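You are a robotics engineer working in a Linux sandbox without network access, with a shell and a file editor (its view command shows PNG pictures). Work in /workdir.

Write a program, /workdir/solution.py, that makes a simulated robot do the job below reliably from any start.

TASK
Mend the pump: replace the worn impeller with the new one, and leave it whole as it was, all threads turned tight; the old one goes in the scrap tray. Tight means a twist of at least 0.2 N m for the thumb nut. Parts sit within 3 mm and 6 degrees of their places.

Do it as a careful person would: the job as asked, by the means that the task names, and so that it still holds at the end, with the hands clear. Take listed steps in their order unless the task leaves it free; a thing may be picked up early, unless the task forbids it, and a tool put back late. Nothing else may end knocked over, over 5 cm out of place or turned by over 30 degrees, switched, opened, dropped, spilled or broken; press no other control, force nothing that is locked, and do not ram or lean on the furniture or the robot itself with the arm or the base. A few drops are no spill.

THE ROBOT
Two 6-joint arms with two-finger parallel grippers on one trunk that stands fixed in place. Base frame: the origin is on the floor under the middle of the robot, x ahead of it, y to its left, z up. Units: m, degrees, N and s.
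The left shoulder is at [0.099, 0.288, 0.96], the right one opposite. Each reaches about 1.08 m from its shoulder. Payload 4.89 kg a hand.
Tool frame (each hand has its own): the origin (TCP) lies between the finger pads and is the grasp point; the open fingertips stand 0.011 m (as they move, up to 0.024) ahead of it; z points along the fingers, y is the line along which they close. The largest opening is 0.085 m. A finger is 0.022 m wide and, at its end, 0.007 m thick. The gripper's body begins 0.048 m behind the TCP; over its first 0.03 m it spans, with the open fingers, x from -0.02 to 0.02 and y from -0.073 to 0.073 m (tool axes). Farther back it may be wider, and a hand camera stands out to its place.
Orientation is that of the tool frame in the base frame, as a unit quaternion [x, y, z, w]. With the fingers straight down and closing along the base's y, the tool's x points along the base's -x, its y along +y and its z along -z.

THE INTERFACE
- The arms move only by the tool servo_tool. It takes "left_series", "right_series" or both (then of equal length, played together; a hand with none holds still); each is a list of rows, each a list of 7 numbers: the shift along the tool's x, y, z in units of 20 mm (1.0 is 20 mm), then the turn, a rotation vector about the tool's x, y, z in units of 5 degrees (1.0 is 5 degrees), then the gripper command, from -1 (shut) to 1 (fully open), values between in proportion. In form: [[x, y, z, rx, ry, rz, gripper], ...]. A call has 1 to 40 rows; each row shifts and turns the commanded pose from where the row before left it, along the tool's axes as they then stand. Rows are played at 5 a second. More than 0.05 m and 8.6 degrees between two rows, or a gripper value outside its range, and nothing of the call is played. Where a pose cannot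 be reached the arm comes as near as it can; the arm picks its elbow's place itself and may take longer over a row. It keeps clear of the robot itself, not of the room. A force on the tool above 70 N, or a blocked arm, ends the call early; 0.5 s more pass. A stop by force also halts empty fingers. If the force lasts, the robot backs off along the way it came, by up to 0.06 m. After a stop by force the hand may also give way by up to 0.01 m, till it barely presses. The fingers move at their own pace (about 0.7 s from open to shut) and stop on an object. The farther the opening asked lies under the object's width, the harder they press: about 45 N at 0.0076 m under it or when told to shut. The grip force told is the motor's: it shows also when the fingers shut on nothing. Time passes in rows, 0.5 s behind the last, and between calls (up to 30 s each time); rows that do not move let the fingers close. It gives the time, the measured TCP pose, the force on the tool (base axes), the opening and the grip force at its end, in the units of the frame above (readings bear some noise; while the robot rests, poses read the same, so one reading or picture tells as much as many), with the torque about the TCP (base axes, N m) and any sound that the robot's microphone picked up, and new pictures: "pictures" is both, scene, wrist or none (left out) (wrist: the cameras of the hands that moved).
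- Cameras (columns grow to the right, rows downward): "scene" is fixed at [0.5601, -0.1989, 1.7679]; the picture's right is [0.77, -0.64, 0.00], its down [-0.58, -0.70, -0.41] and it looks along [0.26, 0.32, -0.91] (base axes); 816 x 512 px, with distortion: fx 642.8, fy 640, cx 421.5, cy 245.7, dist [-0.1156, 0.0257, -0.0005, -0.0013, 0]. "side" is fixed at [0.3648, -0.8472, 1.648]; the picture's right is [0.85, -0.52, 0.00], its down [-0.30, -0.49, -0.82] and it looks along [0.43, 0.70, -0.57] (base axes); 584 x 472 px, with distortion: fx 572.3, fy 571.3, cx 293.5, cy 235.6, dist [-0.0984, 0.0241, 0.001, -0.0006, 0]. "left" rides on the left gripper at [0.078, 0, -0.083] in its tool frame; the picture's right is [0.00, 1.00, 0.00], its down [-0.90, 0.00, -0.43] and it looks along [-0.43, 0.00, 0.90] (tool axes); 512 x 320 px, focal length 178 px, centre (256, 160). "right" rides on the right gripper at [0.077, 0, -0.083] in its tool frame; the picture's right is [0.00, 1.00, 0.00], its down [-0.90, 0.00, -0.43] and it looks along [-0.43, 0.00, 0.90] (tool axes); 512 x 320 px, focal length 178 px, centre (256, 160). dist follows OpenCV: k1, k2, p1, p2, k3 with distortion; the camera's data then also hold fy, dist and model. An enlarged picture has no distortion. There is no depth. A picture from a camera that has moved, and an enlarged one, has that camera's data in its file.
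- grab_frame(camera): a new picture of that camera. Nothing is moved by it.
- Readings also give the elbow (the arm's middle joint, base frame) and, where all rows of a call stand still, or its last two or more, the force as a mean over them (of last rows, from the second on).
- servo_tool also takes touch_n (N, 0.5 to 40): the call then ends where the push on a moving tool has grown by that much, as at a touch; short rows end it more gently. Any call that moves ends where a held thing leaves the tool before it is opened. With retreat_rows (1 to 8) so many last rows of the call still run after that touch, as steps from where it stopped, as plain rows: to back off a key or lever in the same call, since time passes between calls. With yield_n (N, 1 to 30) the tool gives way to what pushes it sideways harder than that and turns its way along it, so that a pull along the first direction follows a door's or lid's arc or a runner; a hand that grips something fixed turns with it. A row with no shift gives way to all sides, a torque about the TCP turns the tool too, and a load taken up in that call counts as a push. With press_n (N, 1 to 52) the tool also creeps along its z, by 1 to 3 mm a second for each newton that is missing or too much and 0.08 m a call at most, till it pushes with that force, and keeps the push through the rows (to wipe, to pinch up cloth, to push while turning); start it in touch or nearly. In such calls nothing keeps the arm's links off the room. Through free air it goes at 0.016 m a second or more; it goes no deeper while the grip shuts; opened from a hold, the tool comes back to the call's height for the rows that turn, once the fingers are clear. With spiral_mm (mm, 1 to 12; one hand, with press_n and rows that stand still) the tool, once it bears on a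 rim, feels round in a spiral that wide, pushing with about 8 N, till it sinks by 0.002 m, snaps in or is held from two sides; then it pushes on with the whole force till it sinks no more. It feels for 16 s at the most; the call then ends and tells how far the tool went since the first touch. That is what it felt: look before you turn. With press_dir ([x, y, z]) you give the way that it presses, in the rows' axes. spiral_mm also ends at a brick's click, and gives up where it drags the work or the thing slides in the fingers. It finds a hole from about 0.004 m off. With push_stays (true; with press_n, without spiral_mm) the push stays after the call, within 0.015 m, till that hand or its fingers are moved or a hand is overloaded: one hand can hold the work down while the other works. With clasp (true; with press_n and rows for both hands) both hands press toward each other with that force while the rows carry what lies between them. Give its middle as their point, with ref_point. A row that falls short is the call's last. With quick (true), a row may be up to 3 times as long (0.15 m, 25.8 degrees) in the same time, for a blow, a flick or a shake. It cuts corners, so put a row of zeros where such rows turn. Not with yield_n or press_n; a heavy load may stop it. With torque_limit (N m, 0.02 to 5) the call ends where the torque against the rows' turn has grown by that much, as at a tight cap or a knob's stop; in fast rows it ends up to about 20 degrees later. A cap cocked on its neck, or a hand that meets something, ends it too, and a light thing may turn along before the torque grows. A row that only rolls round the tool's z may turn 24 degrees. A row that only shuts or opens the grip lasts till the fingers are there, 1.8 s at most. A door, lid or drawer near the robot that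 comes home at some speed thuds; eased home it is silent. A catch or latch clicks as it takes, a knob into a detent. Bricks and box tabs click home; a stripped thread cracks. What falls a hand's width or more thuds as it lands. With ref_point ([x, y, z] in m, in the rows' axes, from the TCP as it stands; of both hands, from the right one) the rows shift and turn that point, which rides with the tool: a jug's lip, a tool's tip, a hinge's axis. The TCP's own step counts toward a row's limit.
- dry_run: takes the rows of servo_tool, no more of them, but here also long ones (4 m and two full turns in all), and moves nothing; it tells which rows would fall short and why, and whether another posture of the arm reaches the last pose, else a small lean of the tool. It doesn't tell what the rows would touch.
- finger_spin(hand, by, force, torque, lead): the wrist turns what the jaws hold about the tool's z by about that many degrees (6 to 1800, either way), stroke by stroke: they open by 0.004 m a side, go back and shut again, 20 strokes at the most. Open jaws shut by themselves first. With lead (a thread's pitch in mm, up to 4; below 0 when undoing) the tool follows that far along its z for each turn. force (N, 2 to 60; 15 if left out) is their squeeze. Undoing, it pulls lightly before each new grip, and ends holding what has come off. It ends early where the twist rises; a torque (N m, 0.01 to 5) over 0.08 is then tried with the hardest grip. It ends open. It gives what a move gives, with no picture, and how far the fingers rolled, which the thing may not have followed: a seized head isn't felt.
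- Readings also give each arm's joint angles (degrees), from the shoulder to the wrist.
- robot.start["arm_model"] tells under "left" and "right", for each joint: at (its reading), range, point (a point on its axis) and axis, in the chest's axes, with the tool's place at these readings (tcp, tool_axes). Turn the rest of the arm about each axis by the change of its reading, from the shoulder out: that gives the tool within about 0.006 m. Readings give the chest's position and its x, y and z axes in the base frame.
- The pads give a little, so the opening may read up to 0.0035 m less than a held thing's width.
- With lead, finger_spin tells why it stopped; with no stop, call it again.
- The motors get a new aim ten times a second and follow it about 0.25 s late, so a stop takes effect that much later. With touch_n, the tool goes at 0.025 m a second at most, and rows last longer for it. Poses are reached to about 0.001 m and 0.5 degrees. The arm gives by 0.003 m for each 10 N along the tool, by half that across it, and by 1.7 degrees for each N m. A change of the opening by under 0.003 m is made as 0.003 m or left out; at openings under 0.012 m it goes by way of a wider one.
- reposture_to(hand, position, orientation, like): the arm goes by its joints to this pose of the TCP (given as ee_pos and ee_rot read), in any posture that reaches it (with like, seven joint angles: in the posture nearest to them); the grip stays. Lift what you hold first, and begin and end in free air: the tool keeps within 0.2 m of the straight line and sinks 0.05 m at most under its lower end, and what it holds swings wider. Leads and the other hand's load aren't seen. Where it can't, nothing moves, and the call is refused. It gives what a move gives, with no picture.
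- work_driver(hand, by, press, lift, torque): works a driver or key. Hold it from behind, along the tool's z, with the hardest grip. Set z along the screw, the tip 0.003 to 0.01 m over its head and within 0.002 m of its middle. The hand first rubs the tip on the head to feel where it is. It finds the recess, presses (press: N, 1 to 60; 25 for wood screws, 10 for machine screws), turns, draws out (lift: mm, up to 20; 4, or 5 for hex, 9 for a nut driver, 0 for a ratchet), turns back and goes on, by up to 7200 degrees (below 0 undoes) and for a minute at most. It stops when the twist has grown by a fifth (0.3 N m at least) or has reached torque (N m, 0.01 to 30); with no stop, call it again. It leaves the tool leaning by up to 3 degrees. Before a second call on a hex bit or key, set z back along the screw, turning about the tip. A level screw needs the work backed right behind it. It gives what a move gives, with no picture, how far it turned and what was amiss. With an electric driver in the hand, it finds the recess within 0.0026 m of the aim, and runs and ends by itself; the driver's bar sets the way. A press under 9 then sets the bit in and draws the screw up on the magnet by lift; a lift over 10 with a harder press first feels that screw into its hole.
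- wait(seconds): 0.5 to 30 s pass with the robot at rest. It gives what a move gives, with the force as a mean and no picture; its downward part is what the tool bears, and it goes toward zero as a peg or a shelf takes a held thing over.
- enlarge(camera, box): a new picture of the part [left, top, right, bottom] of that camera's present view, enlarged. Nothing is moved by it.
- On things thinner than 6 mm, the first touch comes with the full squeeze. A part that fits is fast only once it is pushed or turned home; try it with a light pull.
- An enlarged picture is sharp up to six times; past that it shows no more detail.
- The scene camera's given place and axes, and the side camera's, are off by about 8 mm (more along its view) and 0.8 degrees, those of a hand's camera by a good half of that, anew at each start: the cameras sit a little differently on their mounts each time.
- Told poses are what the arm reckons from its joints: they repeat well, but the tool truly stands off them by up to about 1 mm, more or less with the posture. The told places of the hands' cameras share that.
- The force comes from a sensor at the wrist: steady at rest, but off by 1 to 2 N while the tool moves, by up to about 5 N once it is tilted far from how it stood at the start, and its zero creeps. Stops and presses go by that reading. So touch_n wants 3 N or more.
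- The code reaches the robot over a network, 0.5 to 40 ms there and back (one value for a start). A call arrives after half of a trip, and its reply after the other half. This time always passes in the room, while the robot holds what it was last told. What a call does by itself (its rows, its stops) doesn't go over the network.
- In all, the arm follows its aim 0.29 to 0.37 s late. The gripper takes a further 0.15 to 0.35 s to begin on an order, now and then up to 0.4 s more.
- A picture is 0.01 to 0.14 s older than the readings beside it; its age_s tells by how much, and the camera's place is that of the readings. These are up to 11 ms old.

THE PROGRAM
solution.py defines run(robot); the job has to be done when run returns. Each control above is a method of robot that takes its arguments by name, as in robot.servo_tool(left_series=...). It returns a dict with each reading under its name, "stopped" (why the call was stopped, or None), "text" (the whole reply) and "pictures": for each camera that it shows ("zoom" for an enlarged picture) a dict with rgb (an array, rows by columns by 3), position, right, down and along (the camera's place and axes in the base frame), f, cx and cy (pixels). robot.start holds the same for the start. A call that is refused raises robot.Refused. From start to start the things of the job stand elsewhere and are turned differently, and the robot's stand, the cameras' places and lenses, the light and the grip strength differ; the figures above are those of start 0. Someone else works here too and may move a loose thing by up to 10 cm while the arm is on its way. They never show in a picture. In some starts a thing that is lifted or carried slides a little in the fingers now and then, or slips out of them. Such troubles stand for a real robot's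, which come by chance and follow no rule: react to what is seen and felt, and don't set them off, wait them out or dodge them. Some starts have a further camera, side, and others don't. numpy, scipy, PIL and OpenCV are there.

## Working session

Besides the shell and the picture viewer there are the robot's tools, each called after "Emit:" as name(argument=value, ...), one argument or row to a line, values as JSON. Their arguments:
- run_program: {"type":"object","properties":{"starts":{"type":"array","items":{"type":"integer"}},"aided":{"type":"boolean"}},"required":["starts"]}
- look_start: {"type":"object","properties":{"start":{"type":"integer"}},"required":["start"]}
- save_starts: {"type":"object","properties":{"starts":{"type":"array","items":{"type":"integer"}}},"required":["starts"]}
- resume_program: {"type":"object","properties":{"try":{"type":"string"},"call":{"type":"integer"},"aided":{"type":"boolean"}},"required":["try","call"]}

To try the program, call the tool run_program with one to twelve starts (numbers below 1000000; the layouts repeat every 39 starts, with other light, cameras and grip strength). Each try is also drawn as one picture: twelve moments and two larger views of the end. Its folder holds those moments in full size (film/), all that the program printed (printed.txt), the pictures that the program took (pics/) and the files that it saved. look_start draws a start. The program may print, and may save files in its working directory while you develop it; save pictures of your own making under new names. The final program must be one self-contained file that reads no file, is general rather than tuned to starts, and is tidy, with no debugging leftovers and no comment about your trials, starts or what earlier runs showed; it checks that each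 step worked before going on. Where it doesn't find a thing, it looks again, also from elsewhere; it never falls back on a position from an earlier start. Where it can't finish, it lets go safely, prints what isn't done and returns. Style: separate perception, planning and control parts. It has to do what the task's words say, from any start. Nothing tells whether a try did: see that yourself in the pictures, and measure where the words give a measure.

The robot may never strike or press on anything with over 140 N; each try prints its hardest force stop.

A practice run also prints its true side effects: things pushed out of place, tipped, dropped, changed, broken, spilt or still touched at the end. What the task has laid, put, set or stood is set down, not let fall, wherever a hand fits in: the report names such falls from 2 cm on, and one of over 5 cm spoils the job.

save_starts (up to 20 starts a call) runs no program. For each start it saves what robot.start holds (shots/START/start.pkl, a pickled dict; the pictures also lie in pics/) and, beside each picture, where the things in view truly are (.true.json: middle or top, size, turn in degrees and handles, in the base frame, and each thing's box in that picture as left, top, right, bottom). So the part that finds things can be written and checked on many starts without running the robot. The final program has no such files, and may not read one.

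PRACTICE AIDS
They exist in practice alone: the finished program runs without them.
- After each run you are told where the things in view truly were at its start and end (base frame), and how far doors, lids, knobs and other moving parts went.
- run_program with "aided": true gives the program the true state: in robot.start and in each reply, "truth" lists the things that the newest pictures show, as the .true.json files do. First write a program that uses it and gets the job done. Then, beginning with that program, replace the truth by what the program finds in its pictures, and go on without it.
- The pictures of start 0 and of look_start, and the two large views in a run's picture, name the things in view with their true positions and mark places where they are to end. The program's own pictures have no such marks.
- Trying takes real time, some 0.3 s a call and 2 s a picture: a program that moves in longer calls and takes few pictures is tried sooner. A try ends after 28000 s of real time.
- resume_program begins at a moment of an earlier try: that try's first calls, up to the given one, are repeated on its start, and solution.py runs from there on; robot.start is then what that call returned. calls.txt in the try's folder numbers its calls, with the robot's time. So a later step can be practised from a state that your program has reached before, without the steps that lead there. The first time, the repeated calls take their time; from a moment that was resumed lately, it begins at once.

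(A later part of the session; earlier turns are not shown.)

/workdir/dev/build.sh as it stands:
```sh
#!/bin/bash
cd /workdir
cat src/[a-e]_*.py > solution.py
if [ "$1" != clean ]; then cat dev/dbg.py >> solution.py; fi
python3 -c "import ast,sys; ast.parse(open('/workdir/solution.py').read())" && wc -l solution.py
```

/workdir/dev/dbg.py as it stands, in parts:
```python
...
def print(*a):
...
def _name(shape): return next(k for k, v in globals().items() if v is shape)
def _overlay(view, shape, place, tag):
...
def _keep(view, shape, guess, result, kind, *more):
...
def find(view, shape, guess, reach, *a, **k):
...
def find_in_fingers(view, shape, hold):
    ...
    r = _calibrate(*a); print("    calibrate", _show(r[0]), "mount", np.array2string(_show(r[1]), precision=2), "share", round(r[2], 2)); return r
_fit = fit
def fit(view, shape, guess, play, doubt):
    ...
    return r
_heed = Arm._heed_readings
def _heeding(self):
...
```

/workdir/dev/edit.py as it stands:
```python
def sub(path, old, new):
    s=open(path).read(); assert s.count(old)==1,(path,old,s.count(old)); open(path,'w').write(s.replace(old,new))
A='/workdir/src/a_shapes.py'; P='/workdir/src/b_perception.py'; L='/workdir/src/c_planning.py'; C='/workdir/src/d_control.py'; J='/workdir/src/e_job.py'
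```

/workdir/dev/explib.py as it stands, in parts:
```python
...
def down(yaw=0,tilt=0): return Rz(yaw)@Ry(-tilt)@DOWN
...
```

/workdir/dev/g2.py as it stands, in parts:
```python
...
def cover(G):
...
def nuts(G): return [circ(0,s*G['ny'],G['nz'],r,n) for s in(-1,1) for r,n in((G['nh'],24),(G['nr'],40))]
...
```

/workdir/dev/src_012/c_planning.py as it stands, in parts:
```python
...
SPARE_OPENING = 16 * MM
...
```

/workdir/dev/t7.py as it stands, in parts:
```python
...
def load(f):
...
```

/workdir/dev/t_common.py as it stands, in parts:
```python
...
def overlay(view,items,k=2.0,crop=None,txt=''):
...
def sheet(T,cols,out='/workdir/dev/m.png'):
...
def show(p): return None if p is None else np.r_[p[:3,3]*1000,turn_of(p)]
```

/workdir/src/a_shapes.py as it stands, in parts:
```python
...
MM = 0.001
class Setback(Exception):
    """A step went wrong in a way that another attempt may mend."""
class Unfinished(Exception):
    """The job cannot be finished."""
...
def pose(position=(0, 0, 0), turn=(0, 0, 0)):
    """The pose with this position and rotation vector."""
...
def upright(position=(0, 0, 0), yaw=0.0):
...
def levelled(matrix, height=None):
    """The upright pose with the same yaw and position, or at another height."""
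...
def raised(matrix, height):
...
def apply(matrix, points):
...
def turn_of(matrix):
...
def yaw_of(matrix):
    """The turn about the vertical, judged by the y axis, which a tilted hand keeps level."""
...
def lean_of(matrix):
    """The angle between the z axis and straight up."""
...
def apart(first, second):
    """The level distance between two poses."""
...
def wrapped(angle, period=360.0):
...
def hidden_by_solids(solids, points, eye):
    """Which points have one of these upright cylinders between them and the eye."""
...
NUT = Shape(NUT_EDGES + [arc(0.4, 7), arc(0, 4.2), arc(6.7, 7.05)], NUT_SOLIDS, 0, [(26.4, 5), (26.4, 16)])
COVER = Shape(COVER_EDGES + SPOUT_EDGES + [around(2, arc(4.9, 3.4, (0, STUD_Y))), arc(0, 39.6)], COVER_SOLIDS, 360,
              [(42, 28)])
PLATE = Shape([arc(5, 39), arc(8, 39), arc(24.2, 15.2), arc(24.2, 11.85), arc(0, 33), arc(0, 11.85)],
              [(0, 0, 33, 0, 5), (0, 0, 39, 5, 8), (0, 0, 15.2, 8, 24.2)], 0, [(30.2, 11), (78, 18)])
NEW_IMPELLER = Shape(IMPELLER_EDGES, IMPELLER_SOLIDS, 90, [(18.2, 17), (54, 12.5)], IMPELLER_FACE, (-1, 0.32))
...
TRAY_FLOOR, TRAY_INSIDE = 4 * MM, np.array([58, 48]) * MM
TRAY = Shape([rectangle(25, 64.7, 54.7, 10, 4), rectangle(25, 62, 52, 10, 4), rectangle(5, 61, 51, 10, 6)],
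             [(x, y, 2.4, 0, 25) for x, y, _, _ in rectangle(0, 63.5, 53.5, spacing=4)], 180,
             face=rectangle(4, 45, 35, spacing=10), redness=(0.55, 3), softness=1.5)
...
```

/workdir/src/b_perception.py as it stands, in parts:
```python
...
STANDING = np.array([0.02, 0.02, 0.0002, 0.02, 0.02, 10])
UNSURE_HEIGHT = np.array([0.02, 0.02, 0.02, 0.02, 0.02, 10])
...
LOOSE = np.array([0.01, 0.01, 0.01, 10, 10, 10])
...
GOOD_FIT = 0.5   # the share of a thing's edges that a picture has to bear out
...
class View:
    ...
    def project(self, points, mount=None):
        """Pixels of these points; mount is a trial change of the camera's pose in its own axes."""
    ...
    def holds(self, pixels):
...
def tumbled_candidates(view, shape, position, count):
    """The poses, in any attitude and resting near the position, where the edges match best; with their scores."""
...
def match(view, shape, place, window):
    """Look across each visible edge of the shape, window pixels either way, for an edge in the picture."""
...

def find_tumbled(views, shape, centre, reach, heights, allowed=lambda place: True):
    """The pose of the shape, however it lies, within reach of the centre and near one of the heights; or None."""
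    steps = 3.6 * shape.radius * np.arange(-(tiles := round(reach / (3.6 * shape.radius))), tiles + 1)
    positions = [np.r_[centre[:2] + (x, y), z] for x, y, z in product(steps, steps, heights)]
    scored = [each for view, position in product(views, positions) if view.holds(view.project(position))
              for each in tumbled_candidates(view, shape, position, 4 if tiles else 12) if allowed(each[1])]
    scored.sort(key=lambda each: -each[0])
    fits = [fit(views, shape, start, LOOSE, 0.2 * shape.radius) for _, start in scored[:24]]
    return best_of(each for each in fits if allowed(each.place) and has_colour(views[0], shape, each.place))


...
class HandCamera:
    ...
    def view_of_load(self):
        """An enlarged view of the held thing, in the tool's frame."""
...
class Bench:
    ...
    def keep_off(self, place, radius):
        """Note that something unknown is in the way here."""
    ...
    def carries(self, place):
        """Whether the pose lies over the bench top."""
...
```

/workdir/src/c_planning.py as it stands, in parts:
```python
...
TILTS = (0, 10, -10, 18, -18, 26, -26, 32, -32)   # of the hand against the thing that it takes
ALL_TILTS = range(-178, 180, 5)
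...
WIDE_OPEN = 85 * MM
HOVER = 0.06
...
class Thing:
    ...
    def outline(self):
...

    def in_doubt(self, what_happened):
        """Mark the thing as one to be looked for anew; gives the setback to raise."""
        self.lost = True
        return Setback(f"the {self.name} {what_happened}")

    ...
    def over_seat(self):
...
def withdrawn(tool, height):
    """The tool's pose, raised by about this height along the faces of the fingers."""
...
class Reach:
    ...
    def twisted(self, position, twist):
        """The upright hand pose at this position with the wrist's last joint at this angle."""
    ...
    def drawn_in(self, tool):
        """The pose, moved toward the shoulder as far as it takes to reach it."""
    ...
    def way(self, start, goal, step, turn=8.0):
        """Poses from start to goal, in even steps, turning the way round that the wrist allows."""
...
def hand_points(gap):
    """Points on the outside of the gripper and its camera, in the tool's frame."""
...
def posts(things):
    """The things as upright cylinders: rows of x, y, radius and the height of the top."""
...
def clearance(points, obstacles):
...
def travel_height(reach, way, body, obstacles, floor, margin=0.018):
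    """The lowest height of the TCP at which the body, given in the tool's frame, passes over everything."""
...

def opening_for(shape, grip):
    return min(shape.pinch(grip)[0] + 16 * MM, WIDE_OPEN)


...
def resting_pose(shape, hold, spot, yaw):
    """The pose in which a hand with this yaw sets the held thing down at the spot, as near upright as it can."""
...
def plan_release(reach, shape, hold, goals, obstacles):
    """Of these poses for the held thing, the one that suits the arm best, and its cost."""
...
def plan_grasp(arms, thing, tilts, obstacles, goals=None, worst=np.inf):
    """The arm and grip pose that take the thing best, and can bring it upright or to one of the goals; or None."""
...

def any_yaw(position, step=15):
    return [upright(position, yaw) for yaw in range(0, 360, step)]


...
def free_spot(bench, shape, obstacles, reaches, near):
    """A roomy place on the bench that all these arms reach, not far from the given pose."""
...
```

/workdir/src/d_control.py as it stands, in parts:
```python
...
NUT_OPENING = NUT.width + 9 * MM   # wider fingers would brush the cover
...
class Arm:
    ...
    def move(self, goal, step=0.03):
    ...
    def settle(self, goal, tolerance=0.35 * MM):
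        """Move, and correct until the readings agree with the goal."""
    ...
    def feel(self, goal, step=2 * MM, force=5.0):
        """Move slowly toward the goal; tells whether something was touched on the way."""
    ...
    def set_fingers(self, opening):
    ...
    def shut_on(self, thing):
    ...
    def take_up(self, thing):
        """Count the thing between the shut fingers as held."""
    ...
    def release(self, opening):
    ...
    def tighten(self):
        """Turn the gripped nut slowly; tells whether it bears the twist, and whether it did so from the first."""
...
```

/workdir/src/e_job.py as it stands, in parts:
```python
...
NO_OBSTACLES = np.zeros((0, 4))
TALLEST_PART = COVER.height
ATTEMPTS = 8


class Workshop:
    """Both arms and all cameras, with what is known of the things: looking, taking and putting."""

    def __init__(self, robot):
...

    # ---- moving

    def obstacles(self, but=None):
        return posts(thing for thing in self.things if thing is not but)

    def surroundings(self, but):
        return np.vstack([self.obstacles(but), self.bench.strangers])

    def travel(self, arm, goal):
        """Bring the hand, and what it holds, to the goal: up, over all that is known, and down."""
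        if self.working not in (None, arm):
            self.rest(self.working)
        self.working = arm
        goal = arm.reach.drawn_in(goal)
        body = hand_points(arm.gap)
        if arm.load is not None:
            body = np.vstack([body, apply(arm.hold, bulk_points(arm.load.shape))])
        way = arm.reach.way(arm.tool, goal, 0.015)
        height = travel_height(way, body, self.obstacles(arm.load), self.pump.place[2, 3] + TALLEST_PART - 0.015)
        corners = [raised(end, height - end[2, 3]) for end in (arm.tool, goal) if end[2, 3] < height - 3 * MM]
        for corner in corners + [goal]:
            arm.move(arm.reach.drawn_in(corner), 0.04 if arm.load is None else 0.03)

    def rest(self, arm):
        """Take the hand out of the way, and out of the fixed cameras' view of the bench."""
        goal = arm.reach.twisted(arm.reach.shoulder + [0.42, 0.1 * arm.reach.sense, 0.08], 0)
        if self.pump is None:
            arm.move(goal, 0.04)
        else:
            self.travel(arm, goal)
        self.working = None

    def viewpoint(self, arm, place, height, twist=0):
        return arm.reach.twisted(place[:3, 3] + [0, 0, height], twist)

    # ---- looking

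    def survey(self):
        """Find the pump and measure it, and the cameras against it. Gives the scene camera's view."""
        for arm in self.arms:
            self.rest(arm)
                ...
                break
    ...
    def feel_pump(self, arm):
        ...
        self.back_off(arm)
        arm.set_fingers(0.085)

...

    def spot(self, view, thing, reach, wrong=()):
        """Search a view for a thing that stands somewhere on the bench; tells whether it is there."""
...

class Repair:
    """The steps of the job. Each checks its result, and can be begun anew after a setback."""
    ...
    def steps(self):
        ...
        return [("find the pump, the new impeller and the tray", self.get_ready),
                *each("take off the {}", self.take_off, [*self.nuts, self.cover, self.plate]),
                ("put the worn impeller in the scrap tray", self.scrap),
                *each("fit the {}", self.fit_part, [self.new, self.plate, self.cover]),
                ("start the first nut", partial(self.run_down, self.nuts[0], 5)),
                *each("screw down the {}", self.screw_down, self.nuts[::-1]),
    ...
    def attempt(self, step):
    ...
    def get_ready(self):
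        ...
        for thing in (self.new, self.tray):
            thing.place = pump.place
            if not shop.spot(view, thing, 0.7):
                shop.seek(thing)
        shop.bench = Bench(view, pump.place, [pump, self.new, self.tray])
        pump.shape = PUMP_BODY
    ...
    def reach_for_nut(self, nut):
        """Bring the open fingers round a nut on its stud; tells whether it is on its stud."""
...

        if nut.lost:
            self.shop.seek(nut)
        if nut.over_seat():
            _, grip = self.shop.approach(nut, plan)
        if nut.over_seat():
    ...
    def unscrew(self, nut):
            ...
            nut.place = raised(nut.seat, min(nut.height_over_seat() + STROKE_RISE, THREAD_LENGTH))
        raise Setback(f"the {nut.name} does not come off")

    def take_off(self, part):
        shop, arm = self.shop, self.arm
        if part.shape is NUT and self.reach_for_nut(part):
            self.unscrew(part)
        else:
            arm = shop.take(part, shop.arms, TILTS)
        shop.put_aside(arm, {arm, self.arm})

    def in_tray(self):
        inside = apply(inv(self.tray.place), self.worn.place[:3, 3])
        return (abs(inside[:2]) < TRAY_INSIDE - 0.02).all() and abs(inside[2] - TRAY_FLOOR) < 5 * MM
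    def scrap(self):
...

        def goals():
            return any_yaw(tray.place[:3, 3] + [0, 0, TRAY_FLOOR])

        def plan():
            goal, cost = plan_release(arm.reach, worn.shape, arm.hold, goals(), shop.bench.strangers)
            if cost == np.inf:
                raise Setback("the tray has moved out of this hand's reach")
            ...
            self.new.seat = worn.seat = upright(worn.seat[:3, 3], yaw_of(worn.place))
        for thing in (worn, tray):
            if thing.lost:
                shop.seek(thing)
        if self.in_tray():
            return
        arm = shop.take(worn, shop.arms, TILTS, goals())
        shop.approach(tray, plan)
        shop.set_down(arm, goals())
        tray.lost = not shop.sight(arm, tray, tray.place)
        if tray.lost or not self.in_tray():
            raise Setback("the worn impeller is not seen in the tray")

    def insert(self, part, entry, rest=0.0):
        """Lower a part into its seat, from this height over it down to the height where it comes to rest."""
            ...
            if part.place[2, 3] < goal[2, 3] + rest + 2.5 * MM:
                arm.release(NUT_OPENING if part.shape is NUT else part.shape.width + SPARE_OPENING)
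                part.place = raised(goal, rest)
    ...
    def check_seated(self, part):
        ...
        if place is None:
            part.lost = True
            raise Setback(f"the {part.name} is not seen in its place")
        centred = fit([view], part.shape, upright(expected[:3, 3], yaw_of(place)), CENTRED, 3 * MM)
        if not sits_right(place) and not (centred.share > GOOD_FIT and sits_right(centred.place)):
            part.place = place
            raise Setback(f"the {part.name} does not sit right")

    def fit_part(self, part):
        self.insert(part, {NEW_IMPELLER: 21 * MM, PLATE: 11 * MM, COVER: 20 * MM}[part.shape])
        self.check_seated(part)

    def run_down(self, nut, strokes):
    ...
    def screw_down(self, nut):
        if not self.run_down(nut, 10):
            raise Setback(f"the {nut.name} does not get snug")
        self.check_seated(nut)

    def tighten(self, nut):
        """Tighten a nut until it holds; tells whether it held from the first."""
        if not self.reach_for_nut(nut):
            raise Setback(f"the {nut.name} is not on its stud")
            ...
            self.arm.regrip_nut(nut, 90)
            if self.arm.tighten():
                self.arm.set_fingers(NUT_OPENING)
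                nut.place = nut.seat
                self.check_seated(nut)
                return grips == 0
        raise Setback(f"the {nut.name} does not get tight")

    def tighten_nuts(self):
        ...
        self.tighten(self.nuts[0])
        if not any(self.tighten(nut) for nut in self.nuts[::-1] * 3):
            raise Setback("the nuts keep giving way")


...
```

View /workdir/start0/pics/000_scene.png

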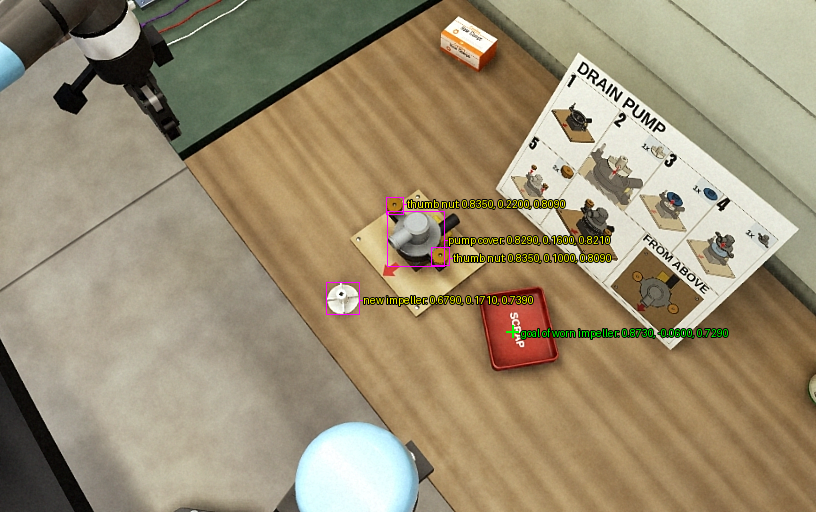

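```bash
cd /workdir && cat > dev/e11.py <<'EOF'
from edit import *
# ---- perception
sub(P, '''def find_tumbled(views, shape, centre, reach, heights, allowed=lambda place: True):
    """The pose of the shape, however it lies, within reach of the centre and near one of the heights; or None."""
    steps = 3.6 * shape.radius * np.arange(-(tiles := round(reach / (3.6 * shape.radius))), tiles + 1)
    positions = [np.r_[centre[:2] + (x, y), z] for x, y, z in product(steps, steps, heights)]
    scored = [each for view, position in product(views, positions) if view.holds(view.project(position))
              for each in tumbled_candidates(view, shape, position, 4 if tiles else 12) if allowed(each[1])]
    scored.sort(key=lambda each: -each[0])
    fits = [fit(views, shape, start, LOOSE, 0.2 * shape.radius) for _, start in scored[:24]]
''', '''def find_tumbled(views, shape, positions, allowed):
    """The pose of the shape, in whatever way it lies, near one of these positions; or None."""
    scored = [each for view, position in product(views, positions) if view.holds(view.project(position))
              for each in tumbled_candidates(view, shape, position, max(24 // len(positions), 3)) if allowed(each[1])]
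    scored.sort(key=lambda each: -each[0])
    fits = [fit(views, shape, start, LOOSE, 0.2 * shape.radius) for _, start in scored[:48]]
''')
# ---- planning
sub(L, '''    def in_doubt(self, what_happened):''', '''    def askew(self):
        return np.radians(lean_of(self.place)) * self.shape.radius > 2.5 * MM

    def in_doubt(self, what_happened):''')
sub(L, '''def opening_for(shape, grip):''', '''def resting_places(shape, centre, reach, obstacles, level):
    """Positions round the centre near which a fallen thing may lie: on the bench, or on something that stands on it."""
    tile = 3.6 * shape.radius
    steps = tile * np.arange(-round(reach / tile), round(reach / tile) + 1)
    positions = []
    for xy in centre[:2] + list(product(steps, steps)):
        tops = obstacles[norm(obstacles[:, :2] - xy, axis=1) < obstacles[:, 2] + tile / 2, 3]
        storeys = np.unique(np.round((np.r_[level, tops] - level) / (0.3 * shape.radius)))
        positions += [np.r_[xy, level + storey * 0.3 * shape.radius] for storey in storeys]
    return positions


def hidden_share(thing, eye, obstacles):
    return hidden_by_solids(np.insert(obstacles, 3, 0, axis=1), thing.outline(), eye).mean()


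def opening_for(shape, grip):''')
sub(L, '''def any_yaw(position, step=15):
    return [upright(position, yaw) for yaw in range(0, 360, step)]
''', '''def any_yaw(position):
    return [upright(position, yaw) for yaw in range(0, 360, 15)]
''')
# ---- job
s = open(J).read()
a = s.index('    # ---- moving'); b = s.index('    # ---- looking')
s = s[:a] + '''    # ---- moving

    def level(self):
        return self.pump.place[2, 3]

    def obstacles(self, but=None):
        return posts(thing for thing in self.things if thing is not but)

    def surroundings(self, but):
        return np.vstack([self.obstacles(but), self.bench.strangers])

    def nearest_arm(self, place):
        return min(self.arms, key=lambda arm: (arm.load is None, norm(arm.reach.shoulder - place[:3, 3])))

    def safe_height(self, arm, way):
        body = hand_points(arm.gap)
        if arm.load is not None:
            body = np.vstack([body, apply(arm.hold, arm.load.shape.points)])
        return travel_height(arm.reach, way, body, self.obstacles(arm.load), self.level() + TALLEST_PART - 0.015)

    def travel(self, arm, goal):
        """Bring the hand, and what it holds, to the goal: up, over all that is known, and down."""
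        if self.working not in (None, arm):
            self.rest(self.working)
        self.working = arm
        goal = arm.reach.drawn_in(goal)
        height = self.safe_height(arm, arm.reach.way(arm.tool, goal, 0.015))
        corners = [raised(end, height - end[2, 3]) for end in (arm.tool, goal) if end[2, 3] < height - 3 * MM]
        for corner in corners + [goal]:
            arm.move(arm.reach.drawn_in(corner), 0.04 if arm.load is None else 0.03)

    def rest(self, arm):
        """Take the hand out of the way, and out of the fixed cameras' view of the bench."""
        goal = arm.reach.twisted(arm.reach.shoulder + [0.42, 0.1 * arm.reach.sense, 0.08], 0)
        if self.pump is None:
            arm.move(goal, 0.04)
        else:
            self.travel(arm, goal)
        self.working = None

    def back_off(self, arm, height=0.03):
        arm.move(arm.reach.drawn_in(withdrawn(arm.tool, height)), 0.015)

    def viewpoint(self, arm, place, height, twist=0):
        return arm.reach.twisted(place[:3, 3] + [0, 0, height], twist)

''' + s[b:]
s = s.replace('    # ---- looking\n', '    # ---- measuring the pump\n').replace('arm.set_fingers(0.085)', 'arm.set_fingers(WIDE_OPEN)')
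a = s.index('    def spot(self'); b = s.index('class Repair:')
s = s[:a] + '''    # ---- looking for things

    def vacant(self, thing, place):
        """Whether the thing could lie at this pose: over the bench, and not where another is known to be."""
        middle = apply(place, thing.shape.middle)
        others = [other for other in self.things if other is not thing and TRAY not in (other.shape, thing.shape)
                  and not other.lost and (other.shape is thing.shape or middle[2] < self.level() + 0.04)]
        return ((self.bench is None or self.bench.carries(place))
                and all(norm((middle - other.middle())[:2]) > 0.02 for other in others))

    def spot(self, view, thing, centre, reach):
        """The pose at which a view shows the thing standing on the bench, within reach of the centre; or None."""
        place = find(view, thing.shape, levelled(centre, self.level()), reach, play=STANDING + [0, 0, 0.004, 0, 0, 0],
                     allowed=partial(self.vacant, thing), count=10)
        return None if place is None else levelled(place, self.level())

    def spot_tumbled(self, views, thing, centre, reach):
        positions = resting_places(thing.shape, centre, reach, self.obstacles(thing), self.level())
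        return find_tumbled(views, thing.shape, positions, partial(self.vacant, thing))

    def spot_from_afar(self, thing, centre):
        """What each fixed camera makes of where the thing stands, with the hands out of the way."""
        if self.working is not None:
            self.rest(self.working)
        return [self.spot(camera.view(), thing, centre, 0.6) for camera in self.fixed_cameras]

    def sightings(self, thing):
        """What one view after another, from all round its last place, makes of where a thing lies."""
        last = levelled(thing.place, self.level())
        if not thing.lost:
            yield thing.place
        for number, (x, y, twist) in enumerate(LOOKOUTS):
            centre = pose((x, y, 0)) @ last
            arm = self.nearest_arm(centre)
            self.travel(arm, self.viewpoint(arm, centre, 0.21, twist))
            whole, near = arm.camera.view(), arm.camera.view(thing.shape, centre, 0.11)
            yield self.spot(whole, thing, last, 0.35)
            if thing.seat is not None:
                yield find(near, thing.shape, thing.seat, 0.02, play=UNSURE_HEIGHT, count=3)
            if thing.shape is not TRAY:
                yield self.spot_tumbled([near], thing, centre[:3, 3], 0.14)
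            if number == 0:
                yield from self.spot_from_afar(thing, last)

    def inspect(self, thing):
        """Look at a thing closely from two sides; gives the pose in which it lies, or None."""
        def lowest(twist):
            goal = arm.reach.drawn_in(arm.reach.twisted(thing.middle(), twist))
            return raised(goal, self.safe_height(arm, [goal]) - goal[2, 3])

        def hidden(goal):
            return round(5 * hidden_share(thing, apply(goal, arm.camera.in_tool[:3, 3]), self.obstacles(thing)))

        arm, views = self.nearest_arm(thing.place), []
        arm.set_fingers(WIDE_OPEN)
        for goal in sorted(map(lowest, (40, -40, 100, -100, 150, -150)), key=hidden)[:2]:
            self.travel(arm, goal)
            views.append(arm.camera.view(thing.shape, thing.place, 0.02))
        return self.spot_tumbled(views, thing, thing.middle(), 0)

    def seek(self, thing):
        """Find out where and how a thing lies."""
        print(f"Looking for the {thing.name}.")
        last = thing.place
        for place in self.sightings(thing):
            if place is not None and thing.shape is not TRAY:
                thing.place = place
                place = self.inspect(thing)
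            thing.place, thing.lost = last if place is None else place, place is None
            if place is not None:
                if not thing.askew():
                    thing.place = levelled(place, self.level() if place[2, 3] < self.level() + 3 * MM else None)
                return
        raise Setback(f"the {thing.name} is not to be found")

    def sight(self, arm, thing):
        """Measure a standing thing with the camera of the hand that hovers over it; tells whether it is there."""
        view = arm.camera.view(thing.shape, thing.place, 0.015)
        for play in (STANDING, UNSURE_HEIGHT):
            place = find(view, thing.shape, levelled(thing.place), 0.02, play=play, count=3)
            if place is not None:
                thing.place = place
                break
        thing.lost = place is None
        return not thing.lost

    def check_hold(self, arm):
        """See how the held thing sits in the fingers; tells whether that could be made out."""
        hold = find_in_fingers(arm.camera.view_of_load(), arm.load.shape, arm.hold)
        if hold is not None:
            arm.hold = hold
        return hold is not None

    # ---- taking and putting

    def retrieve(self, thing):
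        """If a thing is lost, find it; if it has toppled, stand it up, in as many steps as that takes."""
        for _ in range(6):
            if thing.lost or thing.askew():
                self.seek(thing)
            if not thing.askew():
                return
            print(f"The {thing.name} lies tilted by {lean_of(thing.place):.0f} degrees.")
            chosen = plan_grasp(self.arms, thing, ALL_TILTS, self.surroundings(thing))
            if chosen is None:
                raise Setback(f"the {thing.name} cannot be taken as it lies")
            arm, grip = chosen
            self.hover(arm, thing, grip)
            self.grasp(arm, thing, grip)
            self.put_aside(arm, self.arms)
        raise Setback(f"the {thing.name} will not stand")

    def hover(self, arm, thing, grip):
        if arm.load is None:
            arm.set_fingers(opening_for(thing.shape, grip))
        self.travel(arm, withdrawn(thing.place @ grip, HOVER))

    def approach(self, thing, plan):
        """Hover over a thing until it is seen standing where the plan has it; gives that plan."""
        for _ in range(8):
            self.retrieve(thing)
            arm, grip = chosen = plan()
            self.hover(arm, thing, grip)
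            expected = thing.place
            if (self.sight(arm, thing) and apart(thing.place, expected) < 8 * MM
                    and abs(wrapped(yaw_of(thing.place) - yaw_of(expected))) < 10):
                return chosen
        raise Setback(f"the {thing.name} could not be pinned down")

    def reach_down(self, arm, thing, grip):
        """From hovering over a thing, bring the open fingers round it."""
        goal = thing.place @ grip
        depth = thing.outline()[:, 2].max() - apply(goal, hand_points(arm.gap))[:, 2].min()
        arm.settle(withdrawn(goal, min(depth + 8 * MM, HOVER)), 0.8 * MM)
        if arm.feel(goal, 4 * MM) and arm.tool[2, 3] > goal[2, 3] + 2 * MM:
            raise thing.in_doubt("is not reached, as the fingers met something")

    def grasp(self, arm, thing, grip):
        """From hovering over a thing, take hold of it, if a last look shows it between the fingers."""
        self.reach_down(arm, thing, grip)
        view = arm.camera.view(thing.shape, thing.place, 8 * MM)
        if fit([view], thing.shape, thing.place, STANDING / 5, 2 * MM).share < 0.8 * GOOD_FIT:
            raise thing.in_doubt("is not seen between the fingers")
        arm.shut_on(thing)
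        self.lift(arm, thing)

    def lift(self, arm, thing):
        arm.take_up(thing)
        if arm.feel(raised(arm.tool, 0.024), 5 * MM, 15):
            arm.release(arm.gap + 9 * MM)
            raise thing.in_doubt("does not come away")

    def take(self, thing, arms, tilts, goals=None):
        """Take a thing so that it can be brought to one of the goals, by way of the bench if need be."""
        def plan():
            nonlocal direct
            in_pump = thing.over_seat()
            around = NO_OBSTACLES if in_pump else self.surroundings(thing)
            chosen = plan_grasp(arms, thing, (0,) if in_pump else tilts, around, goals, worst=4)
            direct = chosen is not None
            chosen = chosen or plan_grasp(self.arms, thing, (0,) if in_pump else TILTS, around)
            if chosen is None:
                raise Unfinished(f"the {thing.name} lies out of reach")
            return chosen

        direct = False
        for _ in range(3):
            arm, grip = self.approach(thing, plan)
            self.grasp(arm, thing, grip)
            if direct:
                return arm
            self.put_aside(arm, self.arms)
        raise Setback(f"no good grip on the {thing.name} was found")

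    def bring_over(self, arm, goals, height):
        """Carry the held thing to this height over the handiest of the goals; gives that goal."""
        goal, cost = plan_release(arm.reach, arm.load.shape, arm.hold, goals, self.surroundings(arm.load))
        if cost == np.inf:
            raise Setback(f"the {arm.load.name} cannot be brought there as it is held")
        self.travel(arm, raised(goal, height) @ inv(arm.hold))
        return goal

    def set_down(self, arm, spot):
        """Lower the held thing, as upright as the hand can turn it, until it rests at the spot; see how it stands."""
        thing, height = arm.load, TALLEST_PART + 5 * MM
        self.bring_over(arm, [resting_pose(thing.shape, arm.hold, spot, yaw) for yaw in range(0, 360, 15)], height)
        seen = self.check_hold(arm)
        goal = resting_pose(thing.shape, arm.hold, spot, yaw_of(arm.tool))
        arm.move(arm.reach.drawn_in(raised(goal, height) @ inv(arm.hold)), 0.015)
        if not arm.feel(raised(goal, -0.015) @ inv(arm.hold), 4 * MM):
            raise Setback(f"the {thing.name} found nothing to stand on")
        early = thing.place[2, 3] - goal[2, 3]
        if seen and early > 12 * MM:
            self.bench.keep_off(goal, thing.shape.radius)
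            raise Setback(f"something is in the way of the {thing.name}")
        arm.release(opening_for(thing.shape, inv(arm.hold)))
        thing.place = raised(goal, early if seen and early > 5 * MM else 0)
        self.back_off(arm, HOVER)
        if not thing.askew() and not self.sight(arm, thing):
            raise Setback(f"the {thing.name} does not stand where it was put")

    def put_aside(self, arm, arms):
        """Put the held thing on a free place of the bench that these arms reach."""
        thing, reaches = arm.load, [each.reach for each in arms]
        self.set_down(arm, free_spot(self.bench, thing.shape, self.obstacles(thing), reaches, thing.place))

    def recover(self):
        """After a setback: get the hand clear, and put whatever it holds on the bench."""
        arm = self.working
        if arm is None:
            return
        if arm.load is None:
            arm.set_fingers(max(arm.opening, arm.gap + 9 * MM))
        self.back_off(arm)
        if arm.load is not None:
            self.put_aside(arm, {arm, self.arms[0]})

    def leave(self):
        """Let go safely and take the hand away."""
        self.recover()
        if self.working is not None:
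            self.rest(self.working)


''' + s[b:]
open(J, 'w').write(s)
sub(J, 'ATTEMPTS = 8\n', '''ATTEMPTS = 8
LOOKOUTS = ((0, 0, 0), (0, 0.12, -90), (0, -0.12, 90), (-0.12, 0, 160), (0, 0.3, 0), (0, -0.3, 0))   # x, y, twist
''')
sub(J, '''                *each("take off the {}", self.take_off, [*self.nuts, self.cover, self.plate]),
                ("put the worn impeller in the scrap tray", self.scrap),
                *each("fit the {}", self.fit_part, [self.new, self.plate, self.cover]),
''', '''                *each("take off the {}", self.take_off, [*self.nuts, self.cover]),
                ("take off the inlet plate", self.take_off_plate),
                ("put the worn impeller in the scrap tray", self.scrap),
                *each("fit the {}", self.fit_part, [self.new, self.plate, self.cover]),
                ("make sure of the inlet plate", self.make_sure_of_plate),
''')
sub(J, '''            thing.place = pump.place
            if not shop.spot(view, thing, 0.7):
                shop.seek(thing)
''', '''            thing.place = shop.spot(view, thing, pump.place, 0.7)
            if thing.place is None:
                thing.place, thing.lost = pump.place, True
                shop.seek(thing)
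''')
sub(J, '''        if nut.lost:
            self.shop.seek(nut)
        if nut.over_seat():
''', '''        self.shop.retrieve(nut)
        if nut.over_seat():
''')
sub(J, '''        raise Setback(f"the {nut.name} does not come off")
''', '''        raise nut.in_doubt("does not come off")
''')
sub(J, '''        shop, arm = self.shop, self.arm
        if part.shape is NUT and self.reach_for_nut(part):
''', '''        shop, arm = self.shop, self.arm
        shop.retrieve(part)
        if clearance(part.outline(), shop.surroundings(part)) > 0.015:
            return
        if part.shape is NUT and self.reach_for_nut(part):
''')
sub(J, '''    def in_tray(self):
''', '''    def take_off_plate(self):
        """The plate may stick in the cover, which then stands on it; it goes back into the pump with the cover."""
        shop, plate = self.shop, self.plate
        if plate.over_seat() and self.cover.place[2, 3] > shop.level() + 5 * MM:
            shop.travel(self.arm, shop.viewpoint(self.arm, plate.seat, plate.shape.height + HOVER))
            if not shop.sight(self.arm, plate):
                print("The inlet plate has come away with the cover, and is left in it.")
                return shop.things.remove(plate)
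        self.take_off(plate)

    def make_sure_of_plate(self):
        """If the plate was left in the cover and has dropped out of it since, fit it by itself."""
        shop, plate = self.shop, self.plate
        if plate not in shop.things and any(place is not None for place in shop.spot_from_afar(plate, plate.seat)):
            self.attempt(partial(self.take_off, self.cover))
            shop.things.append(plate)
            for part in (plate, self.cover):
                self.attempt(partial(self.fit_part, part))

    def in_tray(self):
''')
sub(J, '''        def goals():
            return any_yaw(tray.place[:3, 3] + [0, 0, TRAY_FLOOR])

        def plan():
            goal, cost = plan_release(arm.reach, worn.shape, arm.hold, goals(), shop.bench.strangers)
''', '''        def floor():
            return tray.place[:3, 3] + [0, 0, TRAY_FLOOR]

        def plan():
            goal, cost = plan_release(arm.reach, worn.shape, arm.hold, any_yaw(floor()), shop.bench.strangers)
''')
sub(J, '''        for thing in (worn, tray):
            if thing.lost:
                shop.seek(thing)
        if self.in_tray():
            return
        arm = shop.take(worn, shop.arms, TILTS, goals())
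        shop.approach(tray, plan)
        shop.set_down(arm, goals())
        tray.lost = not shop.sight(arm, tray, tray.place)
        if tray.lost or not self.in_tray():
''', '''        shop.retrieve(tray)
        arm = shop.take(worn, shop.arms, TILTS, any_yaw(floor()))
        shop.approach(tray, plan)
        shop.set_down(arm, floor())
        if not (shop.sight(arm, tray) and self.in_tray()):
''')
sub(J, 'NUT_OPENING if part.shape is NUT else part.shape.width + SPARE_OPENING', 'NUT_OPENING if part.shape is NUT else opening_for(part.shape, inv(arm.hold))')
sub(J, '''            part.lost = True
            raise Setback(f"the {part.name} is not seen in its place")
''', '''            raise part.in_doubt("is not seen in its place")
''')
sub(J, '''            part.place = place
            raise Setback(f"the {part.name} does not sit right")
''', '''            raise part.in_doubt("does not sit right")
''')
sub(J, '''        self.insert(part, {NEW_IMPELLER: 21 * MM, PLATE: 11 * MM, COVER: 20 * MM}[part.shape])
        self.check_seated(part)
''', '''        if part in self.shop.things:
            self.insert(part, {NEW_IMPELLER: 21 * MM, PLATE: 11 * MM, COVER: 20 * MM}[part.shape])
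            self.check_seated(part)
''')
sub(J, '''            raise Setback(f"the {nut.name} does not get snug")
''', '''            raise nut.in_doubt("does not get snug")
''')
sub(J, '''        """Tighten a nut until it holds; tells whether it held from the first."""
''', '''        """Tighten a nut until it bears the twist; tells whether it did so without giving way."""
''')
sub(J, '''            if self.arm.tighten():
                self.arm.set_fingers(NUT_OPENING)
                nut.place = nut.seat
                self.check_seated(nut)
                return grips == 0
        raise Setback(f"the {nut.name} does not get tight")
''', '''            bears, at_once = self.arm.tighten()
            if at_once or (bears and grips):
                self.arm.set_fingers(NUT_OPENING)
                nut.place = nut.seat
                self.check_seated(nut)
                return at_once and not grips
        raise nut.in_doubt("does not get tight")
''')
sub(J, '''        if not any(self.tighten(nut) for nut in self.nuts[::-1] * 3):
            raise Setback("the nuts keep giving way")
''', '''        for nut in self.nuts[::-1] * 2:
            if self.tighten(nut):
                break
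''')
# ---- harness
D = '/workdir/dev/dbg.py'
s = open(D).read()
a = s.index('_fit = fit'); b = s.index('_heed = Arm')
s = s[:a] + '''_fit, _tumbled = fit, find_tumbled
def fit(views, shape, guess, play, doubt):
    r = _fit(views, shape, guess, play, doubt)
    who = _sys._getframe(1).f_code.co_name
    if who.startswith(("check", "grasp")):
        print(f"    {who} {_name(shape)} {np.r_[(r.place - guess)[:3, 3] * 1000, turn_of(r.place @ inv(guess))]} share {r.share:.2f}"); _overlay(views[0], shape, r.place, f"{who}{_name(shape)} {r.share:.2f}"); _keep(views[0], shape, guess, r.place, who)
    return r
def find_tumbled(views, shape, positions, allowed):
    t = _time.process_time(); p = _tumbled(views, shape, positions, allowed)
    shares = [round(match(v, shape, p, 2.5).share, 2) if p is not None else 0 for v in views]
    print(f"    tumbled {_name(shape)} {len(positions)} places -> {None if p is None else (apply(p, shape.middle) * 1000, 'lean', round(lean_of(p)), p[:3, 2].round(2).tolist())} share {shares} ({_time.process_time() - t:.1f}s)")
    for v, sh in zip(views, shares):
        _overlay(v, shape, p, f"tumbled{_name(shape)} {sh}"); _keep(v, shape, None, p, "tumbled", positions)
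    return p
''' + s[b:]
open(D, 'w').write(s)
EOF
cd dev && python3 e11.py && cd .. && dev/build.sh && python3 -m pyflakes solution.py | head
```

```text
1749 solution.py
python3.13: No module named pyflakes
```

```bash
cd /workdir && ls runs/013_start44/v*.pkl | sed 's/.*\///' | tr '\n' ' '; cat dev/t11.py
```

```text
v006_001_find_WHOLE_PUMP.pkl v006_002_find_WHOLE_PUMP.pkl v008_003_find_WHOLE_PUMP.pkl v008_004_find_WHOLE_PUMP.pkl v015_005_find_WHOLE_PUMP.pkl v015_006_find_WHOLE_PUMP.pkl v017_007_find_WHOLE_PUMP.pkl v017_008_find_WHOLE_PUMP.pkl v019_009_find_WHOLE_PUMP.pkl v019_010_find_WHOLE_PUMP.pkl v021_011_find_WHOLE_PUMP.pkl v021_012_find_WHOLE_PUMP.pkl v023_013_find_WHOLE_PUMP.pkl v023_014_find_WHOLE_PUMP.pkl v026_015_find_WHOLE_PUMP.pkl v026_016_find_WHOLE_PUMP.pkl v026_017_find_WHOLE_PUMP.pkl v026_018_find_WHOLE_PUMP.pkl v026_019_find_NEW_IMPELLER.pkl v026_020_find_TRAY.pkl v030_021_find_NUT.pkl v071_022_held_NUT.pkl v076_023_find_NUT.pkl v079_024_find_NUT.pkl v121_025_find_NUT.pkl v122_026_find_NUT.pkl v122_027_find_NUT.pkl v125_028_find_NUT.pkl v136_029_held_NUT.pkl v141_030_find_NUT.pkl v145_031_find_COVER.pkl v148_032_grasp_COVER.pkl v154_033_held_COVER.pkl v159_034_find_COVER.pkl v163_035_find_PLATE.pkl v166_036_grasp_PLATE.pkl v172_037_held_PLATE.pkl v177_038_find_PLATE.pkl v181_039_find_WORN_IMPELLER.pkl v183_040_find_WORN_IMPELLER.pkl v186_041_grasp_WORN_IMPELLER.pkl v192_042_held_WORN_IMPELLER.pkl v197_043_find_WORN_IMPELLER.pkl v201_044_find_WORN_IMPELLER.pkl v204_045_grasp_WORN_IMPELLER.pkl v209_046_find_TRAY.pkl v211_047_held_WORN_IMPELLER.pkl v216_048_find_WORN_IMPELLER.pkl v217_049_find_TRAY.pkl v220_050_find_NEW_IMPELLER.pkl v224_051_grasp_NEW_IMPELLER.pkl v230_052_held_NEW_IMPELLER.pkl v236_053_find_NEW_IMPELLER.pkl v236_054_check_seated_NEW_IMPELLER.pkl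 v240_055_find_PLATE.pkl v243_056_grasp_PLATE.pkl v249_057_held_PLATE.pkl v255_058_find_PLATE.pkl v255_059_check_seated_PLATE.pkl v259_060_find_COVER.pkl v262_061_grasp_COVER.pkl v268_062_held_COVER.pkl v278_063_find_COVER.pkl v278_064_check_seated_COVER.pkl v282_065_find_NUT.pkl v285_066_grasp_NUT.pkl v291_067_held_NUT.pkl v321_068_find_NUT.pkl v324_069_grasp_NUT.pkl v331_070_find_NUT.pkl v334_071_find_NUT.pkl v337_072_grasp_NUT.pkl v343_073_held_NUT.pkl v381_074_find_NUT.pkl v381_075_check_seated_NUT.pkl v384_076_find_NUT.pkl v399_077_find_NUT.pkl v399_078_check_seated_NUT.pkl v402_079_find_NUT.pkl v417_080_find_NUT.pkl v417_081_check_seated_NUT.pkl v420_082_find_NUT.pkl v431_083_find_NUT.pkl v431_084_check_seated_NUT.pkl from t7 import *
T=[]
fs=['013_start55/v318_068_find_NUT','013_start57/v278_064_find_NUT','013_start55/v321_069_grasp_NUT','013_start57/v281_065_grasp_NUT']+[f[14:-4] for f in sorted(glob.glob('/workdir/runs/013_start40/v12[5-9]*NUT.pkl'))+sorted(glob.glob('/workdir/runs/013_start54/v337*NUT.pkl'))]
for f in fs:
    d=load(f'/workdir/runs/{f}.pkl'); v=d['view']; t=time.time()
    c=tumbled_candidates(v,NUT,d['guess'][:3,3],20); t1=time.time()-t
    fits=[fit([v],NUT,p,LOOSE,0.2*NUT.radius) for s,p in c]
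    print(f,round(t1,2),round(time.time()-t,2),[(round(float(s),2),round(lean_of(p))) for s,p in c[:6]])
    fits.sort(key=lambda e:-e.evidence)
    for e in fits[:1]+[e for e in fits if abs(lean_of(e.place)-lean_of(fits[0].place))>15][:1]: print('   ',apply(e.place,NUT.middle)*1000,round(lean_of(e.place),1),round(e.share,2),e.evidence)
    T.append(overlay(v,[(NUT,fits[0].place)],3,crop=(apply(fits[0].place,NUT.middle),350))[::1,::1])
sheet([cv2.resize(t,(520,520),interpolation=cv2.INTER_AREA) for t in T[:6]],3)
```

```bash
cd /workdir/dev && cat > t12.py <<'EOF'
from t7 import *
import collections
R=collections.defaultdict(list)
for run in sys.argv[1:]:
  for f in sorted(glob.glob(f'/workdir/runs/{run}/v*.pkl')):
    d=load(f); v=d['view']; sh=d['shape']
    if sh is WHOLE_PUMP: continue
    if d['kind']=='find':
        reach,play=d['more']
        if reach>0.1: p=find(v,sh,d['guess'],reach,play=play,count=10)
        else: p=find(v,sh,d['guess'],reach,play=play,count=3)
        key='wide' if reach>0.1 else 'seated' if reach<0.01 else 'sight'
    elif d['kind']=='held': p=find_in_fingers(v,sh,d['guess']); key='held'
    elif d['kind']=='grasp': p=fit([v],sh,d['guess'],STANDING/5,2*MM).place; key='grasp'
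    else: continue
    r=d['result']; name=os.path.basename(f)
    share=match(v,sh,p,2.5).share if p is not None else 0
    if (p is None)!=(r is None): print('DIFF',run,name,show(r),show(p),round(share,2)); continue
    if p is None: continue
    dd=norm(p[:3,3]-r[:3,3])*1000
    if dd>1.0 and key!='wide': print('far',run,name,key,show(r),show(p),round(share,2))
    R[(key,name.split('_',3)[3][:-4])].append((share,dd))
for k in sorted(R):
    a=np.array(R[k]); print(k,len(a),'share min %.2f med %.2f  dist max %.2f'%(a[:,0].min(),np.median(a[:,0]),a[:,1].max()))
EOF
(python3 t12.py 013_start44 013_start49 013_start8 013_start39 > /tmp/r1.txt 2>&1 &) ; python3 t12.py 013_start54 013_start84 013_start89 013_start94 > /tmp/r2.txt 2>&1; sleep 20; cat /tmp/r1.txt /tmp/r2.txt
```

```text
far 013_start44 v381_074_find_NUT.pkl seated [834.91  49.97 801.63  -1.29   1.08   0.1 ] [833.81  50.69 803.48  -0.16   2.22   0.1 ] 0.91
far 013_start49 v364_071_find_NUT.pkl seated [884.45  49.26 801.04  -1.29   1.    -0.15] [883.72  49.69 802.13  -0.38   1.7   -0.15] 0.91
('grasp', 'COVER') 8 share min 0.51 med 0.62  dist max 0.44
('grasp', 'NEW_IMPELLER') 5 share min 0.85 med 0.87  dist max 0.01
('grasp', 'NUT') 9 share min 0.91 med 0.94  dist max 0.01
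('grasp', 'PLATE') 8 share min 0.53 med 0.67  dist max 0.02
('grasp', 'WORN_IMPELLER') 8 share min 0.79 med 0.83  dist max 0.01
('held', 'COVER') 8 share min 0.71 med 0.76  dist max 0.18
('held', 'NEW_IMPELLER') 5 share min 0.78 med 0.88  dist max 0.02
('held', 'NUT') 16 share min 0.91 med 0.97  dist max 0.08
('held', 'PLATE') 8 share min 0.73 med 0.77  dist max 0.01
('held', 'WORN_IMPELLER') 8 share min 0.77 med 0.81  dist max 0.32
('seated', 'COVER') 4 share min 0.73 med 0.76  dist max 0.19
('seated', 'NEW_IMPELLER') 4 share min 0.84 med 0.89  dist max 0.04
('seated', 'NUT') 16 share min 0.86 med 0.91  dist max 2.27
('seated', 'PLATE') 4 share min 0.80 med 0.84  dist max 0.02
('sight', 'COVER') 12 share min 0.62 med 0.81  dist max 0.22
('sight', 'NEW_IMPELLER') 8 share min 0.83 med 0.85  dist max 0.01
('sight', 'NUT') 41 share min 0.53 med 0.85  dist max 0.20
('sight', 'PLATE') 12 share min 0.71 med 0.78  dist max 0.01
('sight', 'TRAY') 8 share min 0.91 med 0.94  dist max 0.08
('sight', 'WORN_IMPELLER') 20 share min 0.82 med 0.87  dist max 0.04
('wide', 'NEW_IMPELLER') 4 share min 0.77 med 0.79  dist max 0.02
('wide', 'NUT') 1 share min 0.91 med 0.91  dist max 0.02
('wide', 'TRAY') 4 share min 0.69 med 0.75  dist max 0.16
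far 013_start84 v366_070_find_NUT.pkl seated [833.65  50.38 802.52  -0.12   1.57   0.18] [834.3   50.86 803.46   0.18  -2.65   0.18] 0.92
far 013_start94 v393_075_find_NUT.pkl seated [833.37 221.02 802.88  -0.05   2.12   0.13] [835.12 221.12 800.6    0.65   0.26   0.13] 0.8
('grasp', 'COVER') 10 share min 0.52 med 0.64  dist max 0.48
('grasp', 'NEW_IMPELLER') 5 share min 0.82 med 0.88  dist max 0.02
('grasp', 'NUT') 9 share min 0.91 med 0.94  dist max 0.02
('grasp', 'PLATE') 8 share min 0.55 med 0.66  dist max 0.03
('grasp', 'WORN_IMPELLER') 8 share min 0.77 med 0.85  dist max 0.02
('held', 'COVER') 8 share min 0.66 med 0.75  dist max 0.15
('held', 'NEW_IMPELLER') 5 share min 0.80 med 0.86  dist max 0.05
('held', 'NUT') 16 share min 0.93 med 0.98  dist max 0.08
('held', 'PLATE') 8 share min 0.75 med 0.81  dist max 0.04
('held', 'WORN_IMPELLER') 8 share min 0.77 med 0.83  dist max 0.03
('seated', 'COVER') 4 share min 0.76 med 0.77  dist max 0.21
('seated', 'NEW_IMPELLER') 4 share min 0.82 med 0.87  dist max 0.02
('seated', 'NUT') 23 share min 0.80 med 0.89  dist max 2.88
('seated', 'PLATE') 4 share min 0.81 med 0.83  dist max 0.02
('sight', 'COVER') 14 share min 0.55 med 0.83  dist max 0.30
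('sight', 'NEW_IMPELLER') 7 share min 0.83 med 0.88  dist max 0.01
('sight', 'NUT') 50 share min 0.77 med 0.85  dist max 0.05
('sight', 'PLATE') 12 share min 0.69 med 0.74  dist max 0.03
('sight', 'TRAY') 8 share min 0.92 med 0.96  dist max 0.76
('sight', 'WORN_IMPELLER') 20 share min 0.83 med 0.89  dist max 0.06
('wide', 'COVER') 2 share min 0.67 med 0.71  dist max 0.47
('wide', 'NEW_IMPELLER') 4 share min 0.78 med 0.80  dist max 0.04
('wide', 'NUT') 1 share min 0.97 med 0.97  dist max 0.05
('wide', 'TRAY') 4 share min 0.69 med 0.78  dist max 0.19
```

```bash
cd /workdir/dev && cat > t13.py <<'EOF'
from t7 import *
T=[]
for run in ('013_start44','013_start49','013_start8','013_start39','013_start54','013_start84','013_start89','013_start94'):
  for f in sorted(glob.glob(f'/workdir/runs/{run}/v*.pkl')):
    if 'PUMP' in f or 'seated' in f: continue
    d=load(f); v=d['view']; sh=d['shape']; p=d['result']
    if p is None: continue
    s=match(v,sh,p,2.5).share
    if s<(0.6 if d['kind']=='find' else 0.54):
        print(f,round(s,2),d['stack'],show(d['guess']),show(p)); T.append(overlay(v,[(sh,p)],1.25,txt=f[14:]+' %.2f'%s))
sheet(T[:9],3)
EOF
python3 t13.py
```

```text
/workdir/runs/013_start44/v166_036_grasp_PLATE.pkl 0.53 take_off>take>grasp>fit [836.14 109.95 787.03  -0.    -0.     0.1 ] [835.97 109.91 787.04  -0.    -0.     0.1 ]
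/workdir/runs/013_start49/v129_027_find_COVER.pkl 0.6 take_off>take>approach>sight>find [885.16 109.83 795.6    0.     0.    -0.15] [884.98 108.95 795.71  -0.     0.     0.08]
/workdir/runs/013_start49/v132_028_grasp_COVER.pkl 0.52 take_off>take>grasp>fit [884.98 108.95 795.71  -0.     0.     0.08] [885.17 109.04 795.71  -0.     0.    -0.33]
/workdir/runs/013_start8/v073_027_find_NUT.pkl 0.53 take_off>reach_for_nut>seek>sight>find [884.89 269.58 800.59   0.     0.    -0.07] [886.76 269.68 800.6    0.     0.    -0.07]
/workdir/runs/013_start89/v132_033_find_COVER.pkl 0.56 take_off>take>approach>sight>find [884.71 109.35 794.79   0.     0.     0.1 ] [885.25 108.79 794.89  -0.    -0.     0.04]
/workdir/runs/013_start89/v135_034_grasp_COVER.pkl 0.53 take_off>take>grasp>fit [885.25 108.79 794.89  -0.    -0.     0.04] [884.74 108.94 794.89  -0.    -0.     0.05]
/workdir/runs/013_start94/v129_029_find_COVER.pkl 0.54 take_off>take>approach>sight>find [835.51 160.83 794.9    0.     0.     0.13] [835.87 160.3  795.01   0.     0.     0.27]
/workdir/runs/013_start94/v132_030_grasp_COVER.pkl 0.54 take_off>take>grasp>fit [835.87 160.3  795.01   0.     0.     0.27] [835.65 160.32 795.01   0.     0.    -0.29]
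```

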